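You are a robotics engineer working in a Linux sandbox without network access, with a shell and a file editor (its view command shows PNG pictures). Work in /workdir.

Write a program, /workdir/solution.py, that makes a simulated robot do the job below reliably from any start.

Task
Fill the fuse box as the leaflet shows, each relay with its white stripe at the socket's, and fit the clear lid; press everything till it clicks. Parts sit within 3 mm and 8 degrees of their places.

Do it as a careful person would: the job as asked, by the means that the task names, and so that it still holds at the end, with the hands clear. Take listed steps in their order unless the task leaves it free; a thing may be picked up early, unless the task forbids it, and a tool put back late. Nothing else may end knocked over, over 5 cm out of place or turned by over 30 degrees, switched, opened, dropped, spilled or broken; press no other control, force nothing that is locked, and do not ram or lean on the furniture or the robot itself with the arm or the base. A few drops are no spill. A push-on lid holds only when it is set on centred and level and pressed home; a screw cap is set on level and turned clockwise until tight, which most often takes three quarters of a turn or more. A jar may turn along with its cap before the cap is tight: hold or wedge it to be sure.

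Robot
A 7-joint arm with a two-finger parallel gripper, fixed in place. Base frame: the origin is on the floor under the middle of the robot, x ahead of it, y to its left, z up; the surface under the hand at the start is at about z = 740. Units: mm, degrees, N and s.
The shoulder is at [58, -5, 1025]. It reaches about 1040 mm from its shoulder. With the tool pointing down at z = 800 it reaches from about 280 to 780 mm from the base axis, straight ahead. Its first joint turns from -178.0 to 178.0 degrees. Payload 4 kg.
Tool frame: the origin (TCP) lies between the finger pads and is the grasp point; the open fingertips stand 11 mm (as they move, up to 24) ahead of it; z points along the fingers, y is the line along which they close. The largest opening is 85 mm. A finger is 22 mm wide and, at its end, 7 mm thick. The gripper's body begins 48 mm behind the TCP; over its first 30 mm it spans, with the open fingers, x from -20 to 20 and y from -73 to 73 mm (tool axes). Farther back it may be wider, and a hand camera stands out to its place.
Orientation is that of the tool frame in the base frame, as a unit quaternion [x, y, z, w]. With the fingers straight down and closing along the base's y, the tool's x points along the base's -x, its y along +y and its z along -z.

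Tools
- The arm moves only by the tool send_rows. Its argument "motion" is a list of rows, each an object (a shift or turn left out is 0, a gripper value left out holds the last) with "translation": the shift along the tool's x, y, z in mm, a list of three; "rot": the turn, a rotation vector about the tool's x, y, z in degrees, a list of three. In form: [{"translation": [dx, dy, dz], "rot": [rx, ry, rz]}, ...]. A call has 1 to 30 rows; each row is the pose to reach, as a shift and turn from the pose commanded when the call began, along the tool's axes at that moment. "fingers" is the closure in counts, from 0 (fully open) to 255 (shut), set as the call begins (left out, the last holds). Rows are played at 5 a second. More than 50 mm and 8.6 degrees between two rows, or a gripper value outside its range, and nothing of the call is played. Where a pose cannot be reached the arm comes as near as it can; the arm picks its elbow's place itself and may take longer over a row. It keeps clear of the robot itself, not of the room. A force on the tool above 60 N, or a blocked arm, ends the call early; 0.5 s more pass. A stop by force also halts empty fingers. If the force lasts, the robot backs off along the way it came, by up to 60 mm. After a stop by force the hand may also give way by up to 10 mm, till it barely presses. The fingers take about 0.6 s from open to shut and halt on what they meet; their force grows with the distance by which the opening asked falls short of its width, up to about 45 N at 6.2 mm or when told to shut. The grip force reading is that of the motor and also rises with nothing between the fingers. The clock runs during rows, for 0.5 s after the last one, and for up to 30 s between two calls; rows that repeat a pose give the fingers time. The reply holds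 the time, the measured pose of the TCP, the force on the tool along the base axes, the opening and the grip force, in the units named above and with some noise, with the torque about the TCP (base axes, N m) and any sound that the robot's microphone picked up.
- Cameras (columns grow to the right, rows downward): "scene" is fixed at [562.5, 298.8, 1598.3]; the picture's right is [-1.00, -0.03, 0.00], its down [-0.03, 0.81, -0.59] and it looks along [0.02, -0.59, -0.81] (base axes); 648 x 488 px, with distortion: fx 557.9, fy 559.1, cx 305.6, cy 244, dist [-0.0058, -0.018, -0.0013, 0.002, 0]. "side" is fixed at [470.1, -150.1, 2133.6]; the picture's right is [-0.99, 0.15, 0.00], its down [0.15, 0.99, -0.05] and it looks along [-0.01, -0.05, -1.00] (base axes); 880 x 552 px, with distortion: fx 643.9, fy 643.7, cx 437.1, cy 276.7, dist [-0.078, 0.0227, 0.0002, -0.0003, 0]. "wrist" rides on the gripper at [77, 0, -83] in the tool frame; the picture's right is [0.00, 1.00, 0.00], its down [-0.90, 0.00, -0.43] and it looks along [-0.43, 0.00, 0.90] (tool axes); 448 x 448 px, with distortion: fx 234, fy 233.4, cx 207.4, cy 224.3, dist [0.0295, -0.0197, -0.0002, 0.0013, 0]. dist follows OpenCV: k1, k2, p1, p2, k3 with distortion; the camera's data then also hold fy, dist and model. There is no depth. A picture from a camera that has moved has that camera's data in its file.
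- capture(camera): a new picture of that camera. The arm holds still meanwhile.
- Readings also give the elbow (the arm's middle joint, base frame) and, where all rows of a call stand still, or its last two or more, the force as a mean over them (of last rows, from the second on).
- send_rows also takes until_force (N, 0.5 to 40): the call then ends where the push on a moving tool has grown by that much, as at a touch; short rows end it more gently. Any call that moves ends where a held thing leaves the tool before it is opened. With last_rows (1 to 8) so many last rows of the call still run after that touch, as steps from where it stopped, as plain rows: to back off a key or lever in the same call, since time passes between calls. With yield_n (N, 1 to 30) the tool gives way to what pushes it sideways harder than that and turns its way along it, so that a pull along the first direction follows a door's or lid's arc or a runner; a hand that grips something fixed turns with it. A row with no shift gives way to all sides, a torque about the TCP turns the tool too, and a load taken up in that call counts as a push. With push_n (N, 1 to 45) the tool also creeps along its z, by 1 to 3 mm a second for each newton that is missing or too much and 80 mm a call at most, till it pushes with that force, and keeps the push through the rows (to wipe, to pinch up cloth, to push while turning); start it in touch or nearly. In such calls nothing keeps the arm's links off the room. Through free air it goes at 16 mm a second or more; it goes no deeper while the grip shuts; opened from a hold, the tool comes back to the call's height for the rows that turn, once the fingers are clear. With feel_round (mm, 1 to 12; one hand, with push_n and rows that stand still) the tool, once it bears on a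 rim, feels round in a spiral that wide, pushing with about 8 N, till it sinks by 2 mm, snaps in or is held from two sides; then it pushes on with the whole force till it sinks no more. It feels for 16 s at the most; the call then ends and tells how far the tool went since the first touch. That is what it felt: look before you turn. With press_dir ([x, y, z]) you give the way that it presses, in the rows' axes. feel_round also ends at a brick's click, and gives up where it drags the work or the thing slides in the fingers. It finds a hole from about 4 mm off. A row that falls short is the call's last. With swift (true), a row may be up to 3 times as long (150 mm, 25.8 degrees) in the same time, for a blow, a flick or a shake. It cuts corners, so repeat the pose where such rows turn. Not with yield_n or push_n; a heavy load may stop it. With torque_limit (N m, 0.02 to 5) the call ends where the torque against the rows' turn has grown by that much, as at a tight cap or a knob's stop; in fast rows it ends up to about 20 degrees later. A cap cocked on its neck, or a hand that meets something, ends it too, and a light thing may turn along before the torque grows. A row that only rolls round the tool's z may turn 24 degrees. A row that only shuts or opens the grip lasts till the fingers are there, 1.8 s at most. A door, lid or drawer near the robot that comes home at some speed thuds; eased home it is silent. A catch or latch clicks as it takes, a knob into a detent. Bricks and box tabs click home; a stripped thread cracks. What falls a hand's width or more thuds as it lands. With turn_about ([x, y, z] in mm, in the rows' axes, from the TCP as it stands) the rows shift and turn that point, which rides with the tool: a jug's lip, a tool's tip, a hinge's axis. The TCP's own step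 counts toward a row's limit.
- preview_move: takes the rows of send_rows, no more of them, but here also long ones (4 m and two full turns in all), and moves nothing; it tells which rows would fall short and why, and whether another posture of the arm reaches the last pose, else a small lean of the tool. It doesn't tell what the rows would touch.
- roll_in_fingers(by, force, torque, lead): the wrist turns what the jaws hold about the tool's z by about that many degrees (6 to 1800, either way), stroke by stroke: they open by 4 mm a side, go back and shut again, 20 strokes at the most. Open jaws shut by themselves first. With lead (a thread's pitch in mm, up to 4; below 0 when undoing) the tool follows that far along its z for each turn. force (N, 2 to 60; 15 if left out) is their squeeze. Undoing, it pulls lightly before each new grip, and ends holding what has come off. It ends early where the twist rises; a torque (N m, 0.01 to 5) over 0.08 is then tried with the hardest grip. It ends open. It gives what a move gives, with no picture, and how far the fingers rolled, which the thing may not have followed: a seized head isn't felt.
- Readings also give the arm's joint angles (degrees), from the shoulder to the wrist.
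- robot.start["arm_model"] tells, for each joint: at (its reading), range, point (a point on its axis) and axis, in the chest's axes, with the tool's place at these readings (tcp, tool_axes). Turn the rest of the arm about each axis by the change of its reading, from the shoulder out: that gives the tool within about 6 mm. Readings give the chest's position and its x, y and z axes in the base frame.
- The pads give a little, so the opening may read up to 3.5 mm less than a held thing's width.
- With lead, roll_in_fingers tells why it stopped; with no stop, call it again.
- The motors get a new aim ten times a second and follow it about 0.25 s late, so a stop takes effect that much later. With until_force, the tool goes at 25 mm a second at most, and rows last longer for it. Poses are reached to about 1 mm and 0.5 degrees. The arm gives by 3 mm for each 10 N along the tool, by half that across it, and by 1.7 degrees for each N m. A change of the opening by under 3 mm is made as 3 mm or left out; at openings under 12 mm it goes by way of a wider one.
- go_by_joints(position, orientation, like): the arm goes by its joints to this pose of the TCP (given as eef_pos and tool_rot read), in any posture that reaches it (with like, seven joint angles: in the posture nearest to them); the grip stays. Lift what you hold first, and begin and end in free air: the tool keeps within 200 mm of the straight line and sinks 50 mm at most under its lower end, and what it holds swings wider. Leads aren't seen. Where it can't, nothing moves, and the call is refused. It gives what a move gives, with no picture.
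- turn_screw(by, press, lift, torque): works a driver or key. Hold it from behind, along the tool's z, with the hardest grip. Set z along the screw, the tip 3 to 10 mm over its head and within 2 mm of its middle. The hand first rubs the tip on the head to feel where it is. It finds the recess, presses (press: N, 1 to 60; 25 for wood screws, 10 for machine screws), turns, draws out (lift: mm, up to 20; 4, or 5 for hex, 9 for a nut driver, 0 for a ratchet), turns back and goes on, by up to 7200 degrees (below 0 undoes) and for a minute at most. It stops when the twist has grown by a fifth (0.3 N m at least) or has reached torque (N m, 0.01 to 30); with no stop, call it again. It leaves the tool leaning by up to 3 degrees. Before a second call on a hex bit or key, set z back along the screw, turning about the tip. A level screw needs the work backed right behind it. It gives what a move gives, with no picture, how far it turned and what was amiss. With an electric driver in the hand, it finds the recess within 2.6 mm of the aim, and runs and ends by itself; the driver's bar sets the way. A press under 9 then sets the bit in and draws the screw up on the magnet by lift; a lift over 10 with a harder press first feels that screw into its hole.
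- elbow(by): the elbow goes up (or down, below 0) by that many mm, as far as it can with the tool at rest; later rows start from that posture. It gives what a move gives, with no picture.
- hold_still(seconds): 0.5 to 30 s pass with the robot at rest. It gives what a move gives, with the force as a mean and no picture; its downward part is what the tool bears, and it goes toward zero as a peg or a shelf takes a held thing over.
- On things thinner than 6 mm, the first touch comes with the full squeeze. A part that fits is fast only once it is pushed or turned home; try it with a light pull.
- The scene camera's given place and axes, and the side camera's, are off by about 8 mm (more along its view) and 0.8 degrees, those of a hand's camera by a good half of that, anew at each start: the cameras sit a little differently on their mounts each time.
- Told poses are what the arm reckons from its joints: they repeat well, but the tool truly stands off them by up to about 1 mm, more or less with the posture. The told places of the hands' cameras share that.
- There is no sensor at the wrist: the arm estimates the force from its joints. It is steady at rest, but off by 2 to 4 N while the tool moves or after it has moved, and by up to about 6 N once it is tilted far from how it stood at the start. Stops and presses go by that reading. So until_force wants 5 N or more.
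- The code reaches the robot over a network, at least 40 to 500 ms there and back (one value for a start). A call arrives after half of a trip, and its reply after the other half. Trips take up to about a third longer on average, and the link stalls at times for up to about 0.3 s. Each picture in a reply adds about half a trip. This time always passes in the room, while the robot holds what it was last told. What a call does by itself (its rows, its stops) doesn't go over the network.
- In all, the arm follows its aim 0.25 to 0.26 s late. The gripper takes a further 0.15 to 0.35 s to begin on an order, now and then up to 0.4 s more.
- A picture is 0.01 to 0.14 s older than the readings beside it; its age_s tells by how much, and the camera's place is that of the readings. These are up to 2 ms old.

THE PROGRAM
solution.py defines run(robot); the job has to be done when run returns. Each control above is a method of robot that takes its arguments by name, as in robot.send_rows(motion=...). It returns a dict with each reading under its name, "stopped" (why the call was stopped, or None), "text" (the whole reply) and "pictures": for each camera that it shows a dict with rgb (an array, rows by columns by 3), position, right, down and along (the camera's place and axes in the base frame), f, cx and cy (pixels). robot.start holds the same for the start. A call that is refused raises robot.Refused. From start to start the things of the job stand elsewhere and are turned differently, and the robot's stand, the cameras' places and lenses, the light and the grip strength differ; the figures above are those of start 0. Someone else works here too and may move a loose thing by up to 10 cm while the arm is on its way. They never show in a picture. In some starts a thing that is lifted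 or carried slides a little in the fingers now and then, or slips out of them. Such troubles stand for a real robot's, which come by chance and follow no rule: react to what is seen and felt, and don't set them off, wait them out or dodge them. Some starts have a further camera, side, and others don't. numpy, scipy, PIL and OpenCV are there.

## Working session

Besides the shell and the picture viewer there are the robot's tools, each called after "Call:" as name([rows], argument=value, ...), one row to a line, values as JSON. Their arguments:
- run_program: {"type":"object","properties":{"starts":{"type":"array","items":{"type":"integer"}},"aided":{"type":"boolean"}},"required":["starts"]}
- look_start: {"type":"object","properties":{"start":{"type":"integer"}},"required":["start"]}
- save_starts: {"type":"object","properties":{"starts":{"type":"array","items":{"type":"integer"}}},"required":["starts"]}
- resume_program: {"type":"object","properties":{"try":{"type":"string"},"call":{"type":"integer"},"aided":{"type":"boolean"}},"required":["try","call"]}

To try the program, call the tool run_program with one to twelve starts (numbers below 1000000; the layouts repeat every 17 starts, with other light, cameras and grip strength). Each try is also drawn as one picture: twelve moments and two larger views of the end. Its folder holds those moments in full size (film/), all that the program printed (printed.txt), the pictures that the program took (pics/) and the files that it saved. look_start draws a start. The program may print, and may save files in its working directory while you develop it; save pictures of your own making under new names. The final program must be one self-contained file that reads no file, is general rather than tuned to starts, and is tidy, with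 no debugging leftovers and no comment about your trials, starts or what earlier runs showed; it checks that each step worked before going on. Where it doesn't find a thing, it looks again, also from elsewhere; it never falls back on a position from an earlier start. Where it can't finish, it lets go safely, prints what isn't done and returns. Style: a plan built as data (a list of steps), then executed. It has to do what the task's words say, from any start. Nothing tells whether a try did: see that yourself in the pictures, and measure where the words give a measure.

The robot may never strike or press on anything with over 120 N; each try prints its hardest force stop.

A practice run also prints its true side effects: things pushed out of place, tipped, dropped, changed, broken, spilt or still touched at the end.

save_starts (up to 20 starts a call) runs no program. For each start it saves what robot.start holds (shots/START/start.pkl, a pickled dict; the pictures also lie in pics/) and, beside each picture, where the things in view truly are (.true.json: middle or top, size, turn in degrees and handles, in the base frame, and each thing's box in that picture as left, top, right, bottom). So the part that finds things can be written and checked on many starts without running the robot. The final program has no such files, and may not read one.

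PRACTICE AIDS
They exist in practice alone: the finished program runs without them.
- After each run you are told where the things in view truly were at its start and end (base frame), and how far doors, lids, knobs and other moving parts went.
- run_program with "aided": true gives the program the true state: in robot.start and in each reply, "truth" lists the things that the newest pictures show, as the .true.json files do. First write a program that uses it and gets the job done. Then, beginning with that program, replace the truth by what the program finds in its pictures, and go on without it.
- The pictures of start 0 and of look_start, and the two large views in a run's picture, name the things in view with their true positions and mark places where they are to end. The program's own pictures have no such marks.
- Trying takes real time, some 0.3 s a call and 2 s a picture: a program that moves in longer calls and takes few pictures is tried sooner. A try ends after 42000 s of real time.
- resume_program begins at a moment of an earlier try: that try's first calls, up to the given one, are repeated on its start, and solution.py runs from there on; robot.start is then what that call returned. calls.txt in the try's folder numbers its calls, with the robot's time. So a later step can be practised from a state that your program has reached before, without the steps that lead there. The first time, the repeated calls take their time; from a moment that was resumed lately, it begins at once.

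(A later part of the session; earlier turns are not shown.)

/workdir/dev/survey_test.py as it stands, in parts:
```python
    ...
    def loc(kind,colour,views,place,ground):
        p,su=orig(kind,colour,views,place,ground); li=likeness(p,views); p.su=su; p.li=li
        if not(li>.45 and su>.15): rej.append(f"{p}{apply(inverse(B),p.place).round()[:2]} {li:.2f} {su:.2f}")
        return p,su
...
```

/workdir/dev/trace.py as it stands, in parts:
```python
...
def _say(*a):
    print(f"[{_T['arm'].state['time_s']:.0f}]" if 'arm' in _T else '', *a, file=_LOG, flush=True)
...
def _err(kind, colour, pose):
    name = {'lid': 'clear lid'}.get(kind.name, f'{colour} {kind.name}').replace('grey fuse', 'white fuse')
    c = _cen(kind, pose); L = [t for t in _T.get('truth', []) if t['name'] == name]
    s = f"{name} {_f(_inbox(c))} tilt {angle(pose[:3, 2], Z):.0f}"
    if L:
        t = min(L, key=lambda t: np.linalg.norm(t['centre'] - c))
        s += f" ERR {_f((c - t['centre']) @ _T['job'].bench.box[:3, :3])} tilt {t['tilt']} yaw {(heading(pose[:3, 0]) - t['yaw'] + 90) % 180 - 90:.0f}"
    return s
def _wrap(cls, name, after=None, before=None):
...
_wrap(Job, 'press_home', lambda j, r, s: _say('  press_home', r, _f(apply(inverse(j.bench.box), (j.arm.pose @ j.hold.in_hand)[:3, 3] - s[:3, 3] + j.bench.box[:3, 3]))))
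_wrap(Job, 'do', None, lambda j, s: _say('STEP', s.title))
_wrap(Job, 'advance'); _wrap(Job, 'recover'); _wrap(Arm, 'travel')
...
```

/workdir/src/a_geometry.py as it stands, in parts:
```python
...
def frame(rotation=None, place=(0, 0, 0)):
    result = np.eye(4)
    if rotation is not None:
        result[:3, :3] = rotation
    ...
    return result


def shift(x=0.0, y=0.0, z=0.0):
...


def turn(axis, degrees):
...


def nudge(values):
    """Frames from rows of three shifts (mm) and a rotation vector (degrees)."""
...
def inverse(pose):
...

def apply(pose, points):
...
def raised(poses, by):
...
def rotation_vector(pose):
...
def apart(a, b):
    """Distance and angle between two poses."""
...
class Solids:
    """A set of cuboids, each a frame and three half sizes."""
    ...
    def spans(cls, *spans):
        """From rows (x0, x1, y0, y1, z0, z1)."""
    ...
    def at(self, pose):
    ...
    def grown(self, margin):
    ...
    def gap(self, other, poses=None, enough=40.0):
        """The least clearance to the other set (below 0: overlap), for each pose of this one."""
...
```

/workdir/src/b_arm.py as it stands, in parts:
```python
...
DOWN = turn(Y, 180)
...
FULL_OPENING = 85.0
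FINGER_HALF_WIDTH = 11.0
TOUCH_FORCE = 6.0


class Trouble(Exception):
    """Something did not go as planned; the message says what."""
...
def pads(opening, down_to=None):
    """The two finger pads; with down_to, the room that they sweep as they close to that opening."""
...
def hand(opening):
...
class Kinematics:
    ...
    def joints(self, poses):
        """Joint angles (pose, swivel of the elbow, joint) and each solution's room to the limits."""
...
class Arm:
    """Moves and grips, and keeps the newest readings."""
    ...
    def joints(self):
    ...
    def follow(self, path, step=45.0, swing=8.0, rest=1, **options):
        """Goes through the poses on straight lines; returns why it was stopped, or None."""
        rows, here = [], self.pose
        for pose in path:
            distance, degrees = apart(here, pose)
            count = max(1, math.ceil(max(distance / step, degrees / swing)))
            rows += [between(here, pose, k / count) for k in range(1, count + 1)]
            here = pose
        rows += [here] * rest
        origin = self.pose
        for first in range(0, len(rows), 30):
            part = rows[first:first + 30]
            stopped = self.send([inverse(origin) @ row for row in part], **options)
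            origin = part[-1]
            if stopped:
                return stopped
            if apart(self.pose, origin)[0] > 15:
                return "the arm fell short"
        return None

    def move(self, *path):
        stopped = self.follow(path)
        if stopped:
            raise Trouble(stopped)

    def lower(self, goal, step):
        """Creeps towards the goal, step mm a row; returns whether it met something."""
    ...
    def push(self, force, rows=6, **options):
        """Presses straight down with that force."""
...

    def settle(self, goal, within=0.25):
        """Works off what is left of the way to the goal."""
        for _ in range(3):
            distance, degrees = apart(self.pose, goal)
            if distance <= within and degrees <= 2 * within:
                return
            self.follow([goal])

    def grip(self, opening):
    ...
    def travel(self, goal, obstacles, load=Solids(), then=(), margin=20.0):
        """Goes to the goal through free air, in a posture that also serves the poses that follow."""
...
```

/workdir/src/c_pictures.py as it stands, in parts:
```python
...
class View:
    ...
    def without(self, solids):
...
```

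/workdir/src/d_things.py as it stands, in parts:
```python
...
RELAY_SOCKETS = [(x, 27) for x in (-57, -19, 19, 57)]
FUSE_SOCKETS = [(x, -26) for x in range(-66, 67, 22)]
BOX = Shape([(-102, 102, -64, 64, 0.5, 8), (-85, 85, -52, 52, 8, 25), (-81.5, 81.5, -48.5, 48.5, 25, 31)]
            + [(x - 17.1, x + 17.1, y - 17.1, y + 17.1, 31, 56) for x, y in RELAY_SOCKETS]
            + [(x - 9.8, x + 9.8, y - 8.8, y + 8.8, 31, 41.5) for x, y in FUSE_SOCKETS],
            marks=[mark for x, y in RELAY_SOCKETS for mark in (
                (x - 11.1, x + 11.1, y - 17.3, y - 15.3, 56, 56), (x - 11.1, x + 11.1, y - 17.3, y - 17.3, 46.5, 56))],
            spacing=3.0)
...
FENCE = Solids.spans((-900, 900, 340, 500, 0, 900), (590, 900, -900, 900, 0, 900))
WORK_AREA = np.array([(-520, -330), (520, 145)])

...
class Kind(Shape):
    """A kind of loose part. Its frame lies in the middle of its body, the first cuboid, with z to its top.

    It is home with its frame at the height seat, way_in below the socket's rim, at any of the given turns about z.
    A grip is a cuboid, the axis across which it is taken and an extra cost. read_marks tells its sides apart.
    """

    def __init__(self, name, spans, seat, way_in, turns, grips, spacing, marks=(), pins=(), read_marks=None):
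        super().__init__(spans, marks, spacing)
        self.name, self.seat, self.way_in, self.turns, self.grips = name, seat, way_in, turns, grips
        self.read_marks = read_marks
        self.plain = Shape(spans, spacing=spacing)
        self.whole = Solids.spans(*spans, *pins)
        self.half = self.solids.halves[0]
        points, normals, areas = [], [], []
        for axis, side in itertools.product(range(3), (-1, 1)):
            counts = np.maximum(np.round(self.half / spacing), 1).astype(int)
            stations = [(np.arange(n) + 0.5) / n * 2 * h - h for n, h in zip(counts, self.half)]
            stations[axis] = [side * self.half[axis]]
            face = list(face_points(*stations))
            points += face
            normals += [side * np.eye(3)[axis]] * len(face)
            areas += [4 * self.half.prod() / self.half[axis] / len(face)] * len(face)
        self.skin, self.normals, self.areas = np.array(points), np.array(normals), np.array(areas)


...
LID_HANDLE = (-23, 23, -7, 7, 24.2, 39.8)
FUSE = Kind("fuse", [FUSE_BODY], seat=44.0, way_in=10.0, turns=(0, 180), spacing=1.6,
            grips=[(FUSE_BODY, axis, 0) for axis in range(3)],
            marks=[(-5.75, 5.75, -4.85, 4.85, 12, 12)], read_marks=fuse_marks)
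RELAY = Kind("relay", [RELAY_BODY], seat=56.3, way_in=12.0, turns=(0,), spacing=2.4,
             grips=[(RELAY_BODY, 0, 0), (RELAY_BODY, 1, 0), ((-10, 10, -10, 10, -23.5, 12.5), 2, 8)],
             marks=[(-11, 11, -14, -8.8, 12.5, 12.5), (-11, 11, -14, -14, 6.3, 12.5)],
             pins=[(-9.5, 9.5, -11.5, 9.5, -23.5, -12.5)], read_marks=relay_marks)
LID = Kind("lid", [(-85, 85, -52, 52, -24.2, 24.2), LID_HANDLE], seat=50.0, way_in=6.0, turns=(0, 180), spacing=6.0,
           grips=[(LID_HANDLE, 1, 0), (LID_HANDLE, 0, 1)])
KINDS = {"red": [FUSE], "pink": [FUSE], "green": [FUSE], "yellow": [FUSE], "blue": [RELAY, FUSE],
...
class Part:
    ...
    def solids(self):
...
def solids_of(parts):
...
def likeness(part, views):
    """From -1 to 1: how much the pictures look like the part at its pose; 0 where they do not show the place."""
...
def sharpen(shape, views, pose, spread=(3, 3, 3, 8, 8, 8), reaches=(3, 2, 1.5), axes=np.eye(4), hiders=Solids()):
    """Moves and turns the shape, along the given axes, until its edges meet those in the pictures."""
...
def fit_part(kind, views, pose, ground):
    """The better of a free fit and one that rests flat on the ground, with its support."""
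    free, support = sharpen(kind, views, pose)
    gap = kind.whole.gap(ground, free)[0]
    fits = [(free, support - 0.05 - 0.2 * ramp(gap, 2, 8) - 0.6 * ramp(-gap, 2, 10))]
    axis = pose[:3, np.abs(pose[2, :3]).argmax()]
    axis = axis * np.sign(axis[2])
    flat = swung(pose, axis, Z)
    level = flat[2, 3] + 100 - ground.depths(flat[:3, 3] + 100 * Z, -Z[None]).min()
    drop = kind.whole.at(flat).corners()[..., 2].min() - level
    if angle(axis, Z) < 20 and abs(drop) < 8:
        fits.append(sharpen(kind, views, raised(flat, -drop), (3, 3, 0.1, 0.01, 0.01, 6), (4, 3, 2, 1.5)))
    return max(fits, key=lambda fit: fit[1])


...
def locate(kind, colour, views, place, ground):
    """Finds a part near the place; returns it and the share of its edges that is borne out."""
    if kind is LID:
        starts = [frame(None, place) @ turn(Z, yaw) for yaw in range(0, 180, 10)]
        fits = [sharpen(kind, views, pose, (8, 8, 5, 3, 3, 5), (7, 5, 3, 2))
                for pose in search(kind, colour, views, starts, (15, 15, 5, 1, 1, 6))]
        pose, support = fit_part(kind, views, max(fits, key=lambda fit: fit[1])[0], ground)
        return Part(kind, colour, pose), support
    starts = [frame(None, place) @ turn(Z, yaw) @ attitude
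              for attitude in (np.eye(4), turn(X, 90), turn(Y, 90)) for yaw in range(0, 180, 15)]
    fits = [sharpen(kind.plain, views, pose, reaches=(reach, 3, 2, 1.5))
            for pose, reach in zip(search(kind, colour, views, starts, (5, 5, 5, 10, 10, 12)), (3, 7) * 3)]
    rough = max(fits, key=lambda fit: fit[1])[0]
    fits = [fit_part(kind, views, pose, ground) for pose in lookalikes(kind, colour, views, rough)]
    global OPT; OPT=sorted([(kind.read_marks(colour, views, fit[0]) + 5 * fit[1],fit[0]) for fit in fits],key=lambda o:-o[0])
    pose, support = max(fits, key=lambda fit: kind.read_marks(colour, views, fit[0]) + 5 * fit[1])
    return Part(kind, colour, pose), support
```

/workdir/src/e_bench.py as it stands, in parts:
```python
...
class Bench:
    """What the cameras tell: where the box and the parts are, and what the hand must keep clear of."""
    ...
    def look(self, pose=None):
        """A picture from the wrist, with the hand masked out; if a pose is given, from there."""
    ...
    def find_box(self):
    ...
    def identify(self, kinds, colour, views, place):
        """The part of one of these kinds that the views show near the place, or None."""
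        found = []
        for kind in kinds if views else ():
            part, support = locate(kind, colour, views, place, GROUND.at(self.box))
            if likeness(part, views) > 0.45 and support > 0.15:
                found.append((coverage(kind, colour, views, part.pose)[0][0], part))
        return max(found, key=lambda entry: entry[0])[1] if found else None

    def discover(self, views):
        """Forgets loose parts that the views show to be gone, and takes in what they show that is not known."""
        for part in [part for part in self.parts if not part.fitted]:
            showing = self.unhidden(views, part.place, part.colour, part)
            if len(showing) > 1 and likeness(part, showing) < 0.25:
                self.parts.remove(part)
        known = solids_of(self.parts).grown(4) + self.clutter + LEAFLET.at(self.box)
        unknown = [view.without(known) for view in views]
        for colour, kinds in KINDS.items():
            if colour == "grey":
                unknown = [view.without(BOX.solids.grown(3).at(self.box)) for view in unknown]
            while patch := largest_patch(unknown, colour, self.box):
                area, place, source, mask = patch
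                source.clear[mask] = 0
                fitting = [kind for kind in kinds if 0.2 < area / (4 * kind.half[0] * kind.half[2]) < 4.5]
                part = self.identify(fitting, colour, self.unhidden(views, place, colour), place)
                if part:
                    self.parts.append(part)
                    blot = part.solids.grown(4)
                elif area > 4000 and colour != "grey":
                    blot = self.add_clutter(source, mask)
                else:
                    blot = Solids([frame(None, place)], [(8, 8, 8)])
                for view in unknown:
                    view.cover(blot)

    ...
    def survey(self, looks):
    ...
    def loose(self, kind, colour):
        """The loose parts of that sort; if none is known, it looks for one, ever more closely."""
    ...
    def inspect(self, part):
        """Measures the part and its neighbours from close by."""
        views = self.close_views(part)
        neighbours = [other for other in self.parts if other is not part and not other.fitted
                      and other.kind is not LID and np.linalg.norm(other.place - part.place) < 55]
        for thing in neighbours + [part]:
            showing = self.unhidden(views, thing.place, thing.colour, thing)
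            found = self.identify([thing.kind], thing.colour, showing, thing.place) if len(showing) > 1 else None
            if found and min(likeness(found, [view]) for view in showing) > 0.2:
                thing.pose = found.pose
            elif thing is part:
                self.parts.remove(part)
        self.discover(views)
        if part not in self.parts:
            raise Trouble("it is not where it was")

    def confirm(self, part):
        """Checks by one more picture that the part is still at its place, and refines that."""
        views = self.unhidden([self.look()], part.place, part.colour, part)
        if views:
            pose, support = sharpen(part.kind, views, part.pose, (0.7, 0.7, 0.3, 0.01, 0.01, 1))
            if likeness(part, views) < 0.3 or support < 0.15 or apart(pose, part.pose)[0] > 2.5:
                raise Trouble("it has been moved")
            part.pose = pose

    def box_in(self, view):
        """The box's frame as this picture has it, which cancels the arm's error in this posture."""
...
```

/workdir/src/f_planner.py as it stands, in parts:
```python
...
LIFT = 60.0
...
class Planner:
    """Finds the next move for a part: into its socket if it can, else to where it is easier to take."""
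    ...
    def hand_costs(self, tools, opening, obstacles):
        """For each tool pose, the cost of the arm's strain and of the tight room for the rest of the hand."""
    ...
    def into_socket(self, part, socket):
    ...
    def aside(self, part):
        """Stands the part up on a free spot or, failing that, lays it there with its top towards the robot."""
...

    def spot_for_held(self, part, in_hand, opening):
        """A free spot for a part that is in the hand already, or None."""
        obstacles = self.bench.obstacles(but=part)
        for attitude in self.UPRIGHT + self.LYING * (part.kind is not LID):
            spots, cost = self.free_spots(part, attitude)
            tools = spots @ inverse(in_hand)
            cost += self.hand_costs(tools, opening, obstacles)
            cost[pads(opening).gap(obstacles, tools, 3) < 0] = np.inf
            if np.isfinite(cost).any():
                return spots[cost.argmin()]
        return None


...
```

```bash
cd /workdir && python - <<'EOF'
import re
def sub(path, old, new):
    s = open(path).read()
    assert s.count(old) == 1, (path, old[:60], s.count(old))
    open(path, 'w').write(s.replace(old, new))

# arm: closed loop
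sub('src/b_arm.py', '''                return "the arm fell short"
        return None

    def move(self, *path):
        stopped = self.follow(path)
        if stopped:
''', '''                return FELL_SHORT
        return None

    def move(self, goal):
        stopped = self.follow([goal])
        if stopped == FELL_SHORT:
            stopped = self.follow([goal])
        if stopped:
''')
sub('src/b_arm.py', 'TOUCH_FORCE = 6.0\n', 'TOUCH_FORCE = 6.0\nFELL_SHORT = "the arm fell short"\n')
sub('src/b_arm.py', '''    def settle(self, goal, within=0.25):''', '''    def ease_off(self):
        self.push(2, rows=3)

    def settle(self, goal, within=0.25):''')

sub('src/d_things.py', '''    global OPT; OPT=sorted([(kind.read_marks(colour, views, fit[0]) + 5 * fit[1],fit[0]) for fit in fits],key=lambda o:-o[0])
''', '')
sub('src/d_things.py', '(3, 3, 0.1, 0.01, 0.01, 6)', '(3, 3, 0.4, 0.01, 0.01, 6)')
sub('src/d_things.py', '''    It is home with its frame at the height seat, way_in below the socket's rim, at any of the given turns about z.
    A grip is a cuboid, the axis across which it is taken and an extra cost. read_marks tells its sides apart.
    """

    def __init__(self, name, spans, seat, way_in, turns, grips, spacing, marks=(), pins=(), read_marks=None):
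        super().__init__(spans, marks, spacing)
        self.name, self.seat, self.way_in, self.turns, self.grips = name, seat, way_in, turns, grips
        self.read_marks = read_marks
''', '''    It is home with its frame at the height seat, at any of the given turns about z; way_in higher it would rest on
    the socket's rim, and hover higher it is clear of all in the box. A grip is a cuboid, the axis across which it is
    taken and an extra cost. read_marks tells its sides apart.
    """

    def __init__(self, name, spans, seat, way_in, hover, turns, grips, spacing, marks=(), pins=(), read_marks=None):
        super().__init__(spans, marks, spacing)
        self.name, self.turns, self.grips, self.read_marks = name, turns, grips, read_marks
        self.seat, self.way_in, self.hover, self.top = seat, way_in, hover, spans[-1][-1]
''')
sub('src/d_things.py', 'seat=44.0, way_in=10.0, turns', 'seat=44.0, way_in=10.0, hover=34.0, turns')
sub('src/d_things.py', 'seat=56.3, way_in=12.0, turns', 'seat=56.3, way_in=12.0, hover=36.0, turns')
sub('src/d_things.py', '''seat=50.0, way_in=6.0, turns=(0, 180), spacing=6.0,
           grips=''', '''seat=50.0, way_in=6.0, hover=52.0,
           turns=(0, 180), spacing=6.0, grips=''')
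sub('src/d_things.py', 'WORK_AREA = np.array([(-520, -330), (520, 145)])', 'WORK_AREA = np.array([(-520, -330), (520, 138)])')

sub('src/e_bench.py', 'if likeness(part, views) > 0.45 and support > 0.15:', 'if likeness(part, views) > 0.2 and support > 0.22:')
sub('src/e_bench.py', 'likeness(part, showing) < 0.25:', 'likeness(part, showing) < 0.1:')
sub('src/e_bench.py', 'min(likeness(found, [view]) for view in showing) > 0.2:', 'min(likeness(found, [view]) for view in showing) > 0.05:')
sub('src/e_bench.py', 'if likeness(part, views) < 0.3 or', 'if likeness(part, views) < 0.1 or')
s = open('src/e_bench.py').read()
s += '''
    def height_over_home(self, part):
        """By a new picture, how far the part stands above its pose in the box; None if it is not seen there."""
        view = self.look()
        home = self.box_in(view.without(part.solids.grown(3))) @ inverse(self.box) @ part.pose
        hiders = BOX.solids.at(home @ inverse(part.pose) @ self.box) + solids_of(p for p in self.parts if p.fitted)
        fits = [sharpen(part.kind, [view], raised(home, lift), (0.3, 0.3, 3, 0.3, 0.3, 0.5), (2.5, 2, 1.5), hiders=hiders)
                for lift in (0, 4, 8)]
        pose, support = max(fits, key=lambda fit: fit[1])
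        return pose[2, 3] - home[2, 3] if support > 0.2 else None

    def look_for_fallen(self, place):
        x, y, _ = apply(inverse(self.box), place)
        self.survey([(x, y, spin, tilt, 220) for spin, tilt in ((0, 25), (-70, 5), (70, 5))])
'''
open('src/e_bench.py', 'w').write(s)

sub('src/f_planner.py', '''    def spot_for_held(''', '''    def fingertips_on(self, part):
        """A pose in which the shut fingertips rest on the middle of the part's top."""
        tools = []
        for yaw, tilt in itertools.product(range(0, 360, 15), (0, 12, 24)):
            attitude = turn(Z, yaw) @ DOWN @ turn(X, tilt)
            corners = pads(0).at(attitude).corners().reshape(-1, 3)
            tip = corners[corners[:, 2] < corners[:, 2].min() + 0.1].mean(0)
            tools.append(frame(attitude[:3, :3], part.place + part.kind.top * Z - tip))
        tools = np.array(tools)
        cost = self.hand_costs(tools, 0, self.bench.obstacles(but=part)) + 40 * (1 + tools[:, 2, 2])
        if not np.isfinite(cost).any():
            raise Trouble("there is no way to press it")
        return tools[cost.argmin()]

    def spot_for_held(''')
EOF
cat > src/g_job.py <<'EOF'


# ---------------------------------------------------------------- the job

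@dataclass(frozen=True)
class Step:
    kind: Kind
    colour: str
    socket: tuple
    title: str


PLAN = [
    Step(RELAY, "grey", RELAY_SOCKETS[0], "grey relay into LAMP"),
    Step(RELAY, "blue", RELAY_SOCKETS[1], "blue relay into FAN"),
    Step(RELAY, "grey", RELAY_SOCKETS[2], "grey relay into HORN"),
    Step(RELAY, "orange", RELAY_SOCKETS[3], "orange relay into A/C"),
    Step(FUSE, "yellow", FUSE_SOCKETS[0], "yellow 60 A fuse"),
    Step(FUSE, "red", FUSE_SOCKETS[1], "red 50 A fuse"),
    Step(FUSE, "green", FUSE_SOCKETS[2], "first green 40 A fuse"),
    Step(FUSE, "pink", FUSE_SOCKETS[3], "first pink 30 A fuse"),
    Step(FUSE, "green", FUSE_SOCKETS[4], "second green 40 A fuse"),
    Step(FUSE, "blue", FUSE_SOCKETS[5], "blue 20 A fuse"),
    Step(FUSE, "pink", FUSE_SOCKETS[6], "second pink 30 A fuse"),
    Step(LID, "grey", (0, 0), "clear lid"),
]
MOVES_PER_STEP = 14
PRESS_FORCES = (15, 25, 35, 45)


@dataclass
class Hold:
    """A part in the fingers, and its pose in the tool's frame."""
    part: Part
    in_hand: np.ndarray
    width: float

    @property
    def load(self):
        return self.part.kind.whole.at(self.in_hand)

    def tool_for(self, pose):
        return pose @ inverse(self.in_hand)


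class Job:
    def __init__(self, robot):
        self.arm = Arm(robot)
        self.bench = Bench(robot, self.arm)
        self.planner = Planner(self.bench)
        self.hold = None

    def socket(self, step, box=None):
        return (self.bench.box if box is None else box) @ shift(*step.socket, step.kind.seat)

    def holding(self):
        return self.hold is not None and self.arm.opening > 8

    def rise(self):
        """Goes straight up, as far as the arm reaches, until the hand and its load are in free air."""
        moving = hand(self.arm.opening) + (self.hold.load if self.holding() else Solids())
        obstacles = self.bench.obstacles(but=self.hold and self.hold.part)
        poses = np.array([raised(self.arm.pose, lift) for lift in range(0, 101, 10)])
        free = moving.gap(obstacles, poses) > 25
        reached = self.arm.kinematics.joints(poses)[1].max(1) > 2
        poses = poses[reached & (np.cumsum(free) <= 1)]
        if len(poses) > 1:
            self.arm.move(poses[-1])

    # ---- taking and leaving

    def pick(self, part, move):
        arm = self.arm
        tool = part.pose @ move.grasp
        arm.travel(raised(tool, LIFT), self.bench.obstacles(), then=[tool])
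        arm.grip(move.opening_before)
        self.bench.confirm(part)
        tool = part.pose @ move.grasp
        arm.move(raised(tool, 30))
        arm.settle(raised(tool, 30), 0.5)
        if not arm.lower(tool, 3.0):
            arm.settle(tool, 0.5)
        elif apart(arm.pose, tool)[0] > 3:
            raise Trouble("the fingers met something")
        arm.grip(0)
        if abs(arm.opening - move.width) > 1.3:
            found = arm.opening
            arm.grip(move.opening_before)
            raise Trouble(f"the fingers closed to {found:.1f} mm, not {move.width:.0f} mm")
        miss = inverse(tool) @ arm.pose
        grasp = move.grasp @ nudge(np.r_[miss[:3, 3], rotation_vector(miss)] * (1, 0, 1, 0, 1, 0))
        self.hold = Hold(part, inverse(grasp), move.width)
        arm.move(raised(arm.pose, LIFT))

    def carry(self, goal, height):
        """Takes the held part to that height over the goal, and looks at how it sits in the fingers there."""
        hold = self.hold
        tool = hold.tool_for(goal)
        self.arm.travel(raised(tool, LIFT), self.bench.obstacles(but=hold.part), hold.load, then=[tool])
        self.arm.move(raised(tool, height))
        view = self.bench.look()
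        if not self.holding():
            raise Trouble("it slipped out of the fingers")
        tool = view.pose @ inverse(self.bench.mount)
        pose, support = sharpen(hold.part.kind, [view], tool @ hold.in_hand, (0.7, 0.1, 0.5, 0.1, 1.0, 0.1), axes=tool)
        hold.in_hand = inverse(tool) @ pose
        return view.without(hold.load.grown(2).at(tool))

    def release(self, opening):
        self.hold.part.pose = self.arm.pose @ self.hold.in_hand
        self.arm.grip(opening)
        self.hold = None
        self.arm.move(raised(self.arm.pose, LIFT))

    def put_down(self, goal, opening):
        self.carry(goal, 40)
        tool = self.hold.tool_for(goal)
        self.arm.move(raised(tool, 8))
        if not self.arm.lower(raised(tool, -8), 0.8):
            raise Trouble("the board was not felt under it")
        self.release(opening)

    # ---- fitting

    def press_home(self, socket):
        """Sets the held part into the socket and presses; returns whether it clicked, or None if it did not go in."""
        arm, kind = self.arm, self.hold.part.kind
        tool, clicks = self.hold.tool_for(socket), arm.clicks

        def sunk():
            return kind.way_in - (arm.pose[2, 3] - tool[2, 3])

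        arm.settle(raised(tool, kind.hover), 0.5)
        if arm.lower(raised(tool, kind.way_in + 4), 4.0):
            return None
        arm.settle(raised(tool, kind.way_in + 4), 0.3)
        arm.lower(raised(tool, -3), 1.0)
        if sunk() < 2:
            arm.push(12, rows=3, feel_round=4)
        for force in PRESS_FORCES:
            if arm.clicks == clicks and (force == PRESS_FORCES[0] or sunk() > 2.5):
                arm.push(force)
        went_in = arm.clicks > clicks or sunk() > 2.5
        arm.ease_off()
        return arm.clicks > clicks if went_in else None

    def press_with_fingertips(self, part):
        """Presses on a part that stands in its socket; returns whether it clicked."""
        arm = self.arm
        tool, clicks = self.planner.fingertips_on(part), arm.clicks
        arm.grip(0)
        arm.travel(raised(tool, LIFT), self.bench.obstacles(), then=[tool])
        arm.move(raised(tool, part.kind.way_in + 6))
        if arm.lower(raised(tool, -4), 1.5):
            for force in PRESS_FORCES:
                if arm.clicks == clicks:
                    arm.push(force)
            arm.ease_off()
        arm.move(raised(tool, LIFT))
        arm.grip(FULL_OPENING)
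        return arm.clicks > clicks

    def insert(self, step, move):
        part = self.hold.part
        turned = inverse(self.socket(step)) @ move.goal
        for _ in range(3):
            view = self.carry(move.goal, step.kind.hover)
            clicked = self.press_home(self.socket(step, self.bench.box_in(view)) @ turned)
            if clicked is not None:
                break
            self.arm.move(raised(self.arm.pose, LIFT - step.kind.way_in))
        else:
            raise Trouble("it does not go into its socket")
        self.release(move.opening_after)
        part.pose = move.goal
        height = self.bench.height_over_home(part)
        if not clicked and height is not None:
            clicked = self.press_with_fingertips(part)
            height = self.bench.height_over_home(part)
        if not clicked:
            raise Trouble("it did not click")
        part.fitted = True

    def advance(self, step, attempt):
        """Moves a part for this step once; returns whether the step is done."""
        shoulder = self.arm.kinematics.shoulder
        parts = sorted(self.bench.loose(step.kind, step.colour),
                       key=lambda part: np.linalg.norm(part.place - shoulder) - 200 * part.pose[2, 2])
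        part = parts[attempt % len(parts)]
        self.bench.inspect(part)
        move = self.planner.into_socket(part, self.socket(step))
        if move:
            self.pick(part, move)
            self.insert(step, move)
            return True
        move = self.planner.aside(part)
        if not move:
            raise Trouble("there is no way to grip it")
        self.pick(part, move)
        self.put_down(move.goal, move.opening_after)
        return False

    def recover(self):
        """Gets the hand empty and into free air, and looks for what has fallen from it."""
        for _ in range(3):
            try:
                self.rise()
                if self.holding():
                    opening = self.hold.width + 10
                    self.put_down(self.planner.spot_for_held(self.hold.part, self.hold.in_hand, opening), opening)
                elif self.hold:
                    self.bench.parts.remove(self.hold.part)
                    self.hold = None
                    self.bench.look_for_fallen(self.arm.pose[:3, 3])
                return
            except Trouble as trouble:
                print(f"while getting clear: {trouble}")
        raise Trouble("the hand cannot get clear")

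    def do(self, step):
        troubles = 0
        for _ in range(MOVES_PER_STEP):
            try:
                if self.advance(step, troubles // 3):
                    return
            except Trouble as trouble:
                print(f"{step.title}: {trouble}")
                troubles += 1
                self.recover()
        raise Trouble("too many tries")


def run(robot):
    job = Job(robot)
    left = list(PLAN)
    try:
        job.bench.find_box()
        while left:
            job.do(left[0])
            left.pop(0)
        print("all parts and the lid have clicked home")
    except Trouble as trouble:
        print(f"stopped: {trouble}; not done: {', '.join(step.title for step in left)}")
EOF
python - <<'EOF'
def sub(path, old, new):
    s = open(path).read()
    assert s.count(old) == 1, (path, old[:60], s.count(old))
    open(path, 'w').write(s.replace(old, new))
sub('/workdir/src/f_planner.py', '''"""A free spot for a part that is in the hand already, or None."""''', '''"""A free spot for a part that is in the hand already."""''')
sub('/workdir/src/f_planner.py', '''                return spots[cost.argmin()]
        return None''', '''                return spots[cost.argmin()]
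        raise Trouble("there is no spot to put it down")''')
sub('/workdir/dev/trace.py', "_wrap(Job, 'do', None,", """_wrap(Bench, 'height_over_home', lambda b, r, p: _say('  height', f"pic{_T['npic']}", r if r is None else f'{r:.1f}', _err(p.kind, p.colour, p.pose)))
_wrap(Job, 'press_with_fingertips', lambda j, r, p: _say('  FINGERTIPS', r))
_wrap(Job, 'do', None,""")
EOF
sed -i 's/if not(li>.45 and su>.15)/if not(li>.2 and su>.22)/' dev/survey_test.py; python dev/survey_test.py 5 6 10 11 13 14 15 | cut -c1-420; dev/build.sh
```

```text
5 13 14s clutter [[-481.0, 1.0]]
    grr:1.3/0.95/0.62 blr:1.2/0.94/0.71 grr:1.9/0.93/0.60 orr:1.7/0.41/0.66 yef:1.2/0.36/0.72 ref:0.8/0.97/0.73 grf:1.4/0.87/0.65 pif:1.4/0.88/0.72 grf:1.2/0.89/0.67 blf:1.5/0.93/0.71 pif:0.8/0.85/0.62 grl:1.7/0.86/0.59 grf:1.0/0.73/0.62
   extra [] rej ['blue fuse[-132. -187.] 0.95 0.21', 'blue relay[ 304. -173.] 0.10 -0.19', 'grey relay[  -6. -140.] -0.60 -0.33', 'grey relay[ -48. -136.] -0.43 -0.32', 'grey fuse[ -57. -147.] 0.07 -0.29', 'grey relay[  47. -147.] -0.42 -0.34', 'grey fuse[  55. -147.] 0.13 -0.26', 'grey relay[  41. -147.] -0.17 -0.37', 'grey fuse[  52. -142.] 0.25 -0.16', 'grey relay[214.  13.] -0.34 0.02', 'grey relay[-144.  155.] 0
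6 13 13s clutter [[-482.0, -2.0]]
    grr:0.2/0.95/0.52 blr:1.1/0.93/0.54 grr:0.8/0.90/0.37 orr:0.9/0.42/0.54 yef:0.9/0.75/0.66 ref:1.0/0.96/0.56 grf:0.6/0.89/0.50 pif:0.2/0.92/0.53 grf:0.3/0.90/0.56 blf:0.8/0.94/0.65 pif:0.7/0.95/0.52 grl:1.0/0.93/0.46 grf:0.7/0.76/0.54
   extra [] rej ['blue fuse[ -80. -197.] 0.89 0.03', 'blue relay[ 285. -134.] 0.14 -0.43', 'grey relay[  -6. -144.] -0.41 -0.42', 'grey fuse[  13. -141.] 0.11 -0.26', 'grey fuse[-260. -101.] 0.97 0.09', 'grey fuse[-311.  -35.] 0.90 0.06', 'grey relay[ -16. -144.] -0.60 -0.30', 'grey fuse[ -55. -146.] -0.15 -0.31', 'grey relay[  40. -135.] -0.29 -0.52', 'grey fuse[  52. -143.] 0.16 -0.27', 'grey relay[206.  13.] -0.49
10 13 10s clutter [[-481.0, -2.0]]
    grr:1.0/0.95/0.59 blr:0.7/0.94/0.60 grr:0.6/0.88/0.42 orr:0.6/0.63/0.66 yef:0.4/0.93/0.56 ref:0.7/0.34/0.62 grf:0.1/0.90/0.58 pif:0.4/0.83/0.52 grf:0.4/0.88/0.61 blf:0.6/0.90/0.61 pif:0.4/0.98/0.60 grl:0.6/0.89/0.54 grf:0.6/0.73/0.59
   extra [] rej ['blue relay[ 320. -173.] 0.18 -0.40', 'grey fuse[-260. -101.] 0.98 0.21', 'grey fuse[-346. -181.] 0.93 0.06', 'grey relay[206.  13.] -0.52 0.24', 'grey relay[   2. -146.] -0.54 -0.41', 'grey fuse[  -9. -142.] -0.15 -0.19', 'grey relay[   4. -148.] -0.53 -0.33', 'grey fuse[  10. -142.] -0.10 -0.13']
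11 13 10s clutter [[-478.0, 1.0]]
    grr:0.7/0.96/0.66 blr:0.3/0.94/0.69 grr:0.7/0.93/0.58 orr:0.9/0.64/0.69 yef:1.0/0.88/0.71 ref:1.1/0.94/0.73 grf:0.9/0.95/0.64 pif:0.7/0.95/0.67 grf:1.1/0.92/0.69 blf:1.4/0.96/0.71 pif:0.7/0.97/0.61 grl:0.9/0.94/0.59 grf:0.3/0.64/0.66
   extra [] rej ['blue relay[338. -75.] 0.31 -0.35', 'lid[-261.  -24.] -0.55 -0.53', 'grey relay[211.  13.] -0.51 0.04']
13 13 9s clutter [[-508.0, 2.0]]
    grr:0.8/0.96/0.49 blr:0.7/0.93/0.59 grr:0.2/0.91/0.39 orr:0.6/0.51/0.52 yef:0.7/0.85/0.64 ref:0.9/0.96/0.55 grf:0.5/0.88/0.42 pif:0.7/0.98/0.48 grf:0.7/0.54/0.52 blf:0.6/0.96/0.57 pif:1.7/0.97/0.51 grl:0.4/0.94/0.40 grf:1.3/0.75/0.55
   extra [] rej ['blue fuse[-155. -133.] 0.96 0.13', 'blue relay[321. -79.] 0.26 -0.39', 'grey fuse[-265. -105.] 0.97 0.15', 'grey fuse[-378.  -35.] 0.96 0.15', 'grey relay[207.  13.] -0.36 0.26']
14 13 10s clutter [[-481.0, -2.0]]
    grr:1.9/0.96/0.54 blr:2.2/0.92/0.57 grr:2.5/0.93/0.51 orr:1.6/0.51/0.60 yef:2.3/0.91/0.54 ref:2.3/0.92/0.55 grf:2.4/0.81/0.50 pif:2.2/0.97/0.49 grf:1.9/0.43/0.55 blf:2.4/0.95/0.56 pif:2.7/0.98/0.52 grl:2.2/0.93/0.42 grf:2.3/0.78/0.55
   extra [] rej ['blue fuse[ -72. -184.] 0.97 0.17', 'blue relay[310. -74.] 0.18 -0.41', 'grey fuse[-265. -103.] 0.98 0.18', 'grey fuse[-325. -178.] 0.97 0.10', 'grey relay[208.  14.] -0.50 0.30', 'grey relay[  -4. -148.] -0.63 -0.42', 'grey fuse[  -8. -142.] -0.25 -0.23', 'grey fuse[  14. -148.] -0.15 -0.20']
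15 13 11s clutter [[-477.0, 0.0]]
    grr:0.3/0.96/0.47 blr:0.8/0.94/0.40 grr:4.4/0.93/0.31 orr:0.7/0.42/0.53 yef:1.7/0.87/0.57 ref:0.8/0.89/0.48 grf:1.1/0.89/0.43 pif:1.3/0.97/0.45 grf:1.1/0.87/0.45 blf:1.5/0.95/0.53 pif:0.7/0.98/0.49 grl:0.4/0.91/0.40 grf:0.5/0.74/0.51
   extra [] rej ['blue fuse[ -73. -145.] 0.98 0.04', 'blue relay[ 262. -160.] 0.33 -0.38', 'grey fuse[-260. -101.] 0.98 0.12', 'grey fuse[-290. -184.] 0.90 0.12', 'grey relay[210.  14.] -0.44 0.01', 'grey relay[  -2. -145.] -0.67 -0.45', 'grey fuse[  -8. -141.] -0.39 -0.29', 'grey relay[   1. -145.] -0.60 -0.45', 'grey fuse[  12. -140.] -0.31 -0.34']
1617 solution.py
```

Call:
run_program(starts=[14,0,15,5], aided=true)

```text
start 14: the program ran to its end; ended at 729 s after 302 calls; force stops 0; side effects: none; picture: runs/014_start14/film.png
truly, at the start (base frame, mm): grey relay middle [511.0, 445.0, 767.0], turned -90.0 degrees; blue relay middle [432.0, 257.0, 754.0], turned 3.0 degrees; grey relay middle [442.0, 511.0, 761.0], turned -180.0 degrees; orange relay middle [511.0, 385.0, 767.0], turned -90.0 degrees; yellow fuse middle [492.0, -39.0, 755.0], turned -50.0 degrees; red fuse middle [662.0, 39.0, 755.0], turned 173.0 degrees; green fuse middle [659.0, -110.0, 755.0], turned -63.0 degrees; pink fuse middle [559.0, 22.0, 755.0], turned 100.0 degrees; green fuse middle [536.0, -20.0, 761.0], turned -90.0 degrees; blue fuse middle [535.0, -135.0, 755.0], turned -134.0 degrees; pink fuse middle [579.0, -46.0, 755.0], turned -83.0 degrees; clear lid middle [630.0, 369.0, 781.0], turned 4.0 degrees
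truly, at the end (base frame, mm): grey relay middle [638.0, 237.0, 800.0], turned -89.0 degrees; blue relay middle [638.0, 199.0, 800.0], turned -90.0 degrees; grey relay middle [638.0, 161.0, 800.0], turned -90.0 degrees; orange relay middle [511.0, 385.0, 767.0], turned -90.0 degrees; yellow fuse middle [492.0, -39.0, 755.0], turned -50.0 degrees; red fuse middle [662.0, 39.0, 755.0], turned 173.0 degrees; green fuse middle [659.0, -110.0, 755.0], turned -63.0 degrees; pink fuse middle [559.0, 22.0, 755.0], turned 100.0 degrees; green fuse middle [536.0, -20.0, 761.0], turned -90.0 degrees; blue fuse middle [535.0, -135.0, 755.0], turned -134.0 degrees; pink fuse middle [579.0, -46.0, 755.0], turned -83.0 degrees; clear lid middle [630.0, 369.0, 781.0], turned 4.0 degrees; engine fuse box middle [611.0, 180.0, 777.0], turned -90.0 degrees; fuse box board middle [596.0, 180.0, 744.0], turned -90.0 degrees; white fuse middle [616.0, -20.0, 761.0], turned -90.0 degrees; fuse box leaflet middle [866.0, 197.0, 873.0], turned -91.0 degrees
orange relay into A/C: it is not where it was
orange relay into A/C: it is not where it was
orange relay into A/C: it is not where it was
orange relay into A/C: it is not where it was
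orange relay into A/C: it is not where it was
orange relay into A/C: it is not where it was
orange relay into A/C: it is not where it was
orange relay into A/C: it is not where it was
orange relay into A/C: it is not where it was
orange relay into A/C: it is not where it was
orange relay into A/C: it is not where it was
orange relay into A/C: it is not where it was
orange relay into A/C: it is not where it was
orange relay into A/C: it is not where it was
stopped: too many tries; not done: orange relay into A/C, yellow 60 A fuse, red 50 A fuse, first green 40 A fuse, first pink 30 A fuse, second green 40 A fuse, blue 20 A fuse, second pink 30 A fuse, clear lid
calls 302 pictures 88 cpu 67

start 0: the program ran to its end; ended at 1667 s after 958 calls; force stops 0; side effects: none; picture: runs/014_start0/film.png
truly, at the start (base frame, mm): grey relay middle [747.0, -47.0, 767.0], turned -135.0 degrees; blue relay middle [593.0, -74.0, 754.0], turned 92.0 degrees; grey relay middle [741.0, 19.0, 763.0], turned 126.0 degrees; orange relay middle [704.0, -89.0, 767.0], turned -135.0 degrees; yellow fuse middle [335.0, -389.0, 755.0], turned 134.0 degrees; red fuse middle [504.0, -393.0, 755.0], turned -177.0 degrees; green fuse middle [409.0, -504.0, 755.0], turned 143.0 degrees; pink fuse middle [355.0, -252.0, 746.0], turned 80.0 degrees; green fuse middle [307.0, -325.0, 746.0], turned -179.0 degrees; blue fuse middle [296.0, -531.0, 746.0], turned -119.0 degrees; pink fuse middle [435.0, -449.0, 755.0], turned 13.0 degrees; clear lid middle [817.0, -160.0, 781.0], turned -135.0 degrees
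truly, at the end (base frame, mm): grey relay middle [690.0, -284.0, 800.0], turned -135.0 degrees; blue relay middle [663.0, -311.0, 800.0], turned -136.0 degrees; grey relay middle [637.0, -338.0, 800.0], turned -135.0 degrees; orange relay middle [610.0, -365.0, 800.0], turned -135.0 degrees; yellow fuse middle [659.0, -240.0, 793.0], turned 45.0 degrees; red fuse middle [644.0, -256.0, 793.0], turned 45.0 degrees; green fuse middle [597.0, -302.0, 793.0], turned -135.0 degrees; pink fuse middle [613.0, -287.0, 793.0], turned 45.0 degrees; green fuse middle [628.0, -271.0, 793.0], turned -135.0 degrees; blue fuse middle [581.0, -318.0, 793.0], turned -135.0 degrees; pink fuse middle [566.0, -334.0, 793.0], turned 45.0 degrees; clear lid middle [818.0, -160.0, 781.0], turned -135.0 degrees; engine fuse box middle [631.0, -305.0, 777.0], turned -135.0 degrees; fuse box board middle [620.0, -295.0, 744.0], turned -135.0 degrees; red t-shirt middle [1004.0, 98.0, 793.0], its own corners (two of the hem, then the upper outer ends) [[1052.0, 11.0, 742.0], [1031.0, 59.0, 741.0], [1131.0, 86.0, 753.0], [1093.0, 76.0, 744.0]], the middle of its top edge [985.0, 113.0, 833.0], 11% lying open; fuse box leaflet middle [782.0, -508.0, 873.0], turned -134.0 degrees
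clear lid: the fingers closed to 48.1 mm, not 46 mm
clear lid: the fingers closed to 48.1 mm, not 46 mm
clear lid: the fingers closed to 48.1 mm, not 46 mm
clear lid: the fingers closed to 48.1 mm, not 46 mm
clear lid: the fingers closed to 48.1 mm, not 46 mm
clear lid: the fingers closed to 48.1 mm, not 46 mm
clear lid: the fingers closed to 48.1 mm, not 46 mm
clear lid: the fingers closed to 48.1 mm, not 46 mm
clear lid: the fingers closed to 48.1 mm, not 46 mm
clear lid: the fingers closed to 48.1 mm, not 46 mm
clear lid: the fingers closed to 48.1 mm, not 46 mm
clear lid: the fingers closed to 48.1 mm, not 46 mm
clear lid: the fingers closed to 48.1 mm, not 46 mm
clear lid: the fingers closed to 48.1 mm, not 46 mm
stopped: too many tries; not done: clear lid
calls 958 pictures 190 cpu 99

start 15: the program ran to its end; ended at 1334 s after 708 calls; force stops 0; side effects: none; picture: runs/014_start15/film.png
truly, at the start (base frame, mm): grey relay middle [711.0, -223.0, 767.0], turned -135.0 degrees; blue relay middle [534.0, -322.0, 763.0], turned 141.0 degrees; grey relay middle [671.0, -146.0, 757.0], turned 135.0 degrees; orange relay middle [669.0, -266.0, 767.0], turned -135.0 degrees; yellow fuse middle [316.0, -515.0, 751.0], turned 78.0 degrees; red fuse middle [454.0, -567.0, 755.0], turned 102.0 degrees; green fuse middle [366.0, -643.0, 755.0], turned -34.0 degrees; pink fuse middle [403.0, -501.0, 755.0], turned 30.0 degrees; green fuse middle [363.0, -506.0, 755.0], turned -77.0 degrees; blue fuse middle [305.0, -556.0, 755.0], turned -31.0 degrees; pink fuse middle [401.0, -607.0, 755.0], turned 42.0 degrees; clear lid middle [803.0, -344.0, 781.0], turned 70.0 degrees
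truly, at the end (base frame, mm): grey relay middle [656.0, -462.0, 800.0], turned -135.0 degrees; blue relay middle [629.0, -489.0, 800.0], turned -134.0 degrees; grey relay middle [602.0, -516.0, 800.0], turned -134.0 degrees; orange relay middle [575.0, -543.0, 805.0], turned -135.0 degrees; yellow fuse middle [316.0, -515.0, 750.0], turned 79.0 degrees; red fuse middle [455.0, -568.0, 755.0], turned 102.0 degrees; green fuse middle [367.0, -644.0, 755.0], turned -34.0 degrees; pink fuse middle [404.0, -502.0, 755.0], turned 31.0 degrees; green fuse middle [364.0, -507.0, 755.0], turned -77.0 degrees; blue fuse middle [306.0, -557.0, 755.0], turned -31.0 degrees; pink fuse middle [402.0, -608.0, 755.0], turned 42.0 degrees; clear lid middle [804.0, -345.0, 781.0], turned 70.0 degrees; white fuse middle [458.0, -627.0, 761.0], turned -135.0 degrees; engine fuse box middle [596.0, -483.0, 777.0], turned -135.0 degrees; fuse box board middle [585.0, -472.0, 744.0], turned -135.0 degrees
orange relay into A/C: it did not click
orange relay into A/C: there is no way to grip it
orange relay into A/C: there is no way to grip it
orange relay into A/C: there is no way to grip it
orange relay into A/C: there is no way to grip it
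orange relay into A/C: it is not where it was
orange relay into A/C: it is nowhere to be seen
orange relay into A/C: it is nowhere to be seen
orange relay into A/C: it is not where it was
orange relay into A/C: it is nowhere to be seen
orange relay into A/C: it is nowhere to be seen
orange relay into A/C: it is not where it was
orange relay into A/C: it is not where it was
orange relay into A/C: it is nowhere to be seen
stopped: too many tries; not done: orange relay into A/C, yellow 60 A fuse, red 50 A fuse, first green 40 A fuse, first pink 30 A fuse, second green 40 A fuse, blue 20 A fuse, second pink 30 A fuse, clear lid
calls 708 pictures 269 cpu 108

start 5: the program ran to its end; ended at 1711 s after 936 calls; force stops 0; side effects: none; picture: runs/014_start5/film.png
truly, at the start (base frame, mm): grey relay middle [641.0, -153.0, 767.0], turned -135.0 degrees; blue relay middle [490.0, -194.0, 758.0], turned 150.0 degrees; grey relay middle [691.0, -92.0, 763.0], turned 18.0 degrees; orange relay middle [598.0, -195.0, 767.0], turned -135.0 degrees; yellow fuse middle [270.0, -492.0, 755.0], turned 96.0 degrees; red fuse middle [454.0, -528.0, 755.0], turned -115.0 degrees; green fuse middle [272.0, -572.0, 755.0], turned -129.0 degrees; pink fuse middle [288.0, -424.0, 755.0], turned -86.0 degrees; green fuse middle [304.0, -501.0, 755.0], turned 124.0 degrees; blue fuse middle [184.0, -497.0, 746.0], turned 124.0 degrees; pink fuse middle [318.0, -569.0, 755.0], turned -56.0 degrees; clear lid middle [737.0, -241.0, 781.0], turned -5.0 degrees; engine fuse box middle [524.0, -411.0, 777.0], turned -135.0 degrees; fuse box board middle [513.0, -400.0, 744.0], turned -135.0 degrees; white fuse middle [386.0, -556.0, 761.0], turned -135.0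 degrees
truly, at the end (base frame, mm): grey relay middle [584.0, -390.0, 800.0], turned -135.0 degrees; blue relay middle [557.0, -417.0, 800.0], turned -135.0 degrees; grey relay middle [530.0, -444.0, 800.0], turned -135.0 degrees; orange relay middle [504.0, -471.0, 800.0], turned -135.0 degrees; yellow fuse middle [553.0, -346.0, 793.0], turned -135.0 degrees; red fuse middle [537.0, -362.0, 793.0], turned -135.0 degrees; green fuse middle [491.0, -409.0, 793.0], turned 45.0 degrees; pink fuse middle [506.0, -393.0, 793.0], turned 46.0 degrees; green fuse middle [522.0, -378.0, 793.0], turned -135.0 degrees; blue fuse middle [475.0, -424.0, 793.0], turned 45.0 degrees; pink fuse middle [460.0, -440.0, 793.0], turned 45.0 degrees; clear lid middle [525.0, -412.0, 807.0], turned -135.0 degrees; engine fuse box middle [525.0, -412.0, 777.0], turned -135.0 degrees; fuse box board middle [514.0, -401.0, 744.0], turned -135.0 degrees; white fuse middle [387.0, -556.0, 761.0], turned -135.0 degrees; fuse box leaflet middle [686.0, -601.0, 873.0], turned -133.0 degrees
yellow 60 A fuse: stopped in row 4: the held thing left the tool; the commanded pose is now the measured one
red 50 A fuse: stopped in row 20: the held thing left the tool; the commanded pose is now the measured one
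red 50 A fuse: stopped in row 19: the held thing left the tool; the commanded pose is now the measured one
clear lid: it does not go into its socket
all parts and the lid have clicked home
calls 936 pictures 184 cpu 112
```

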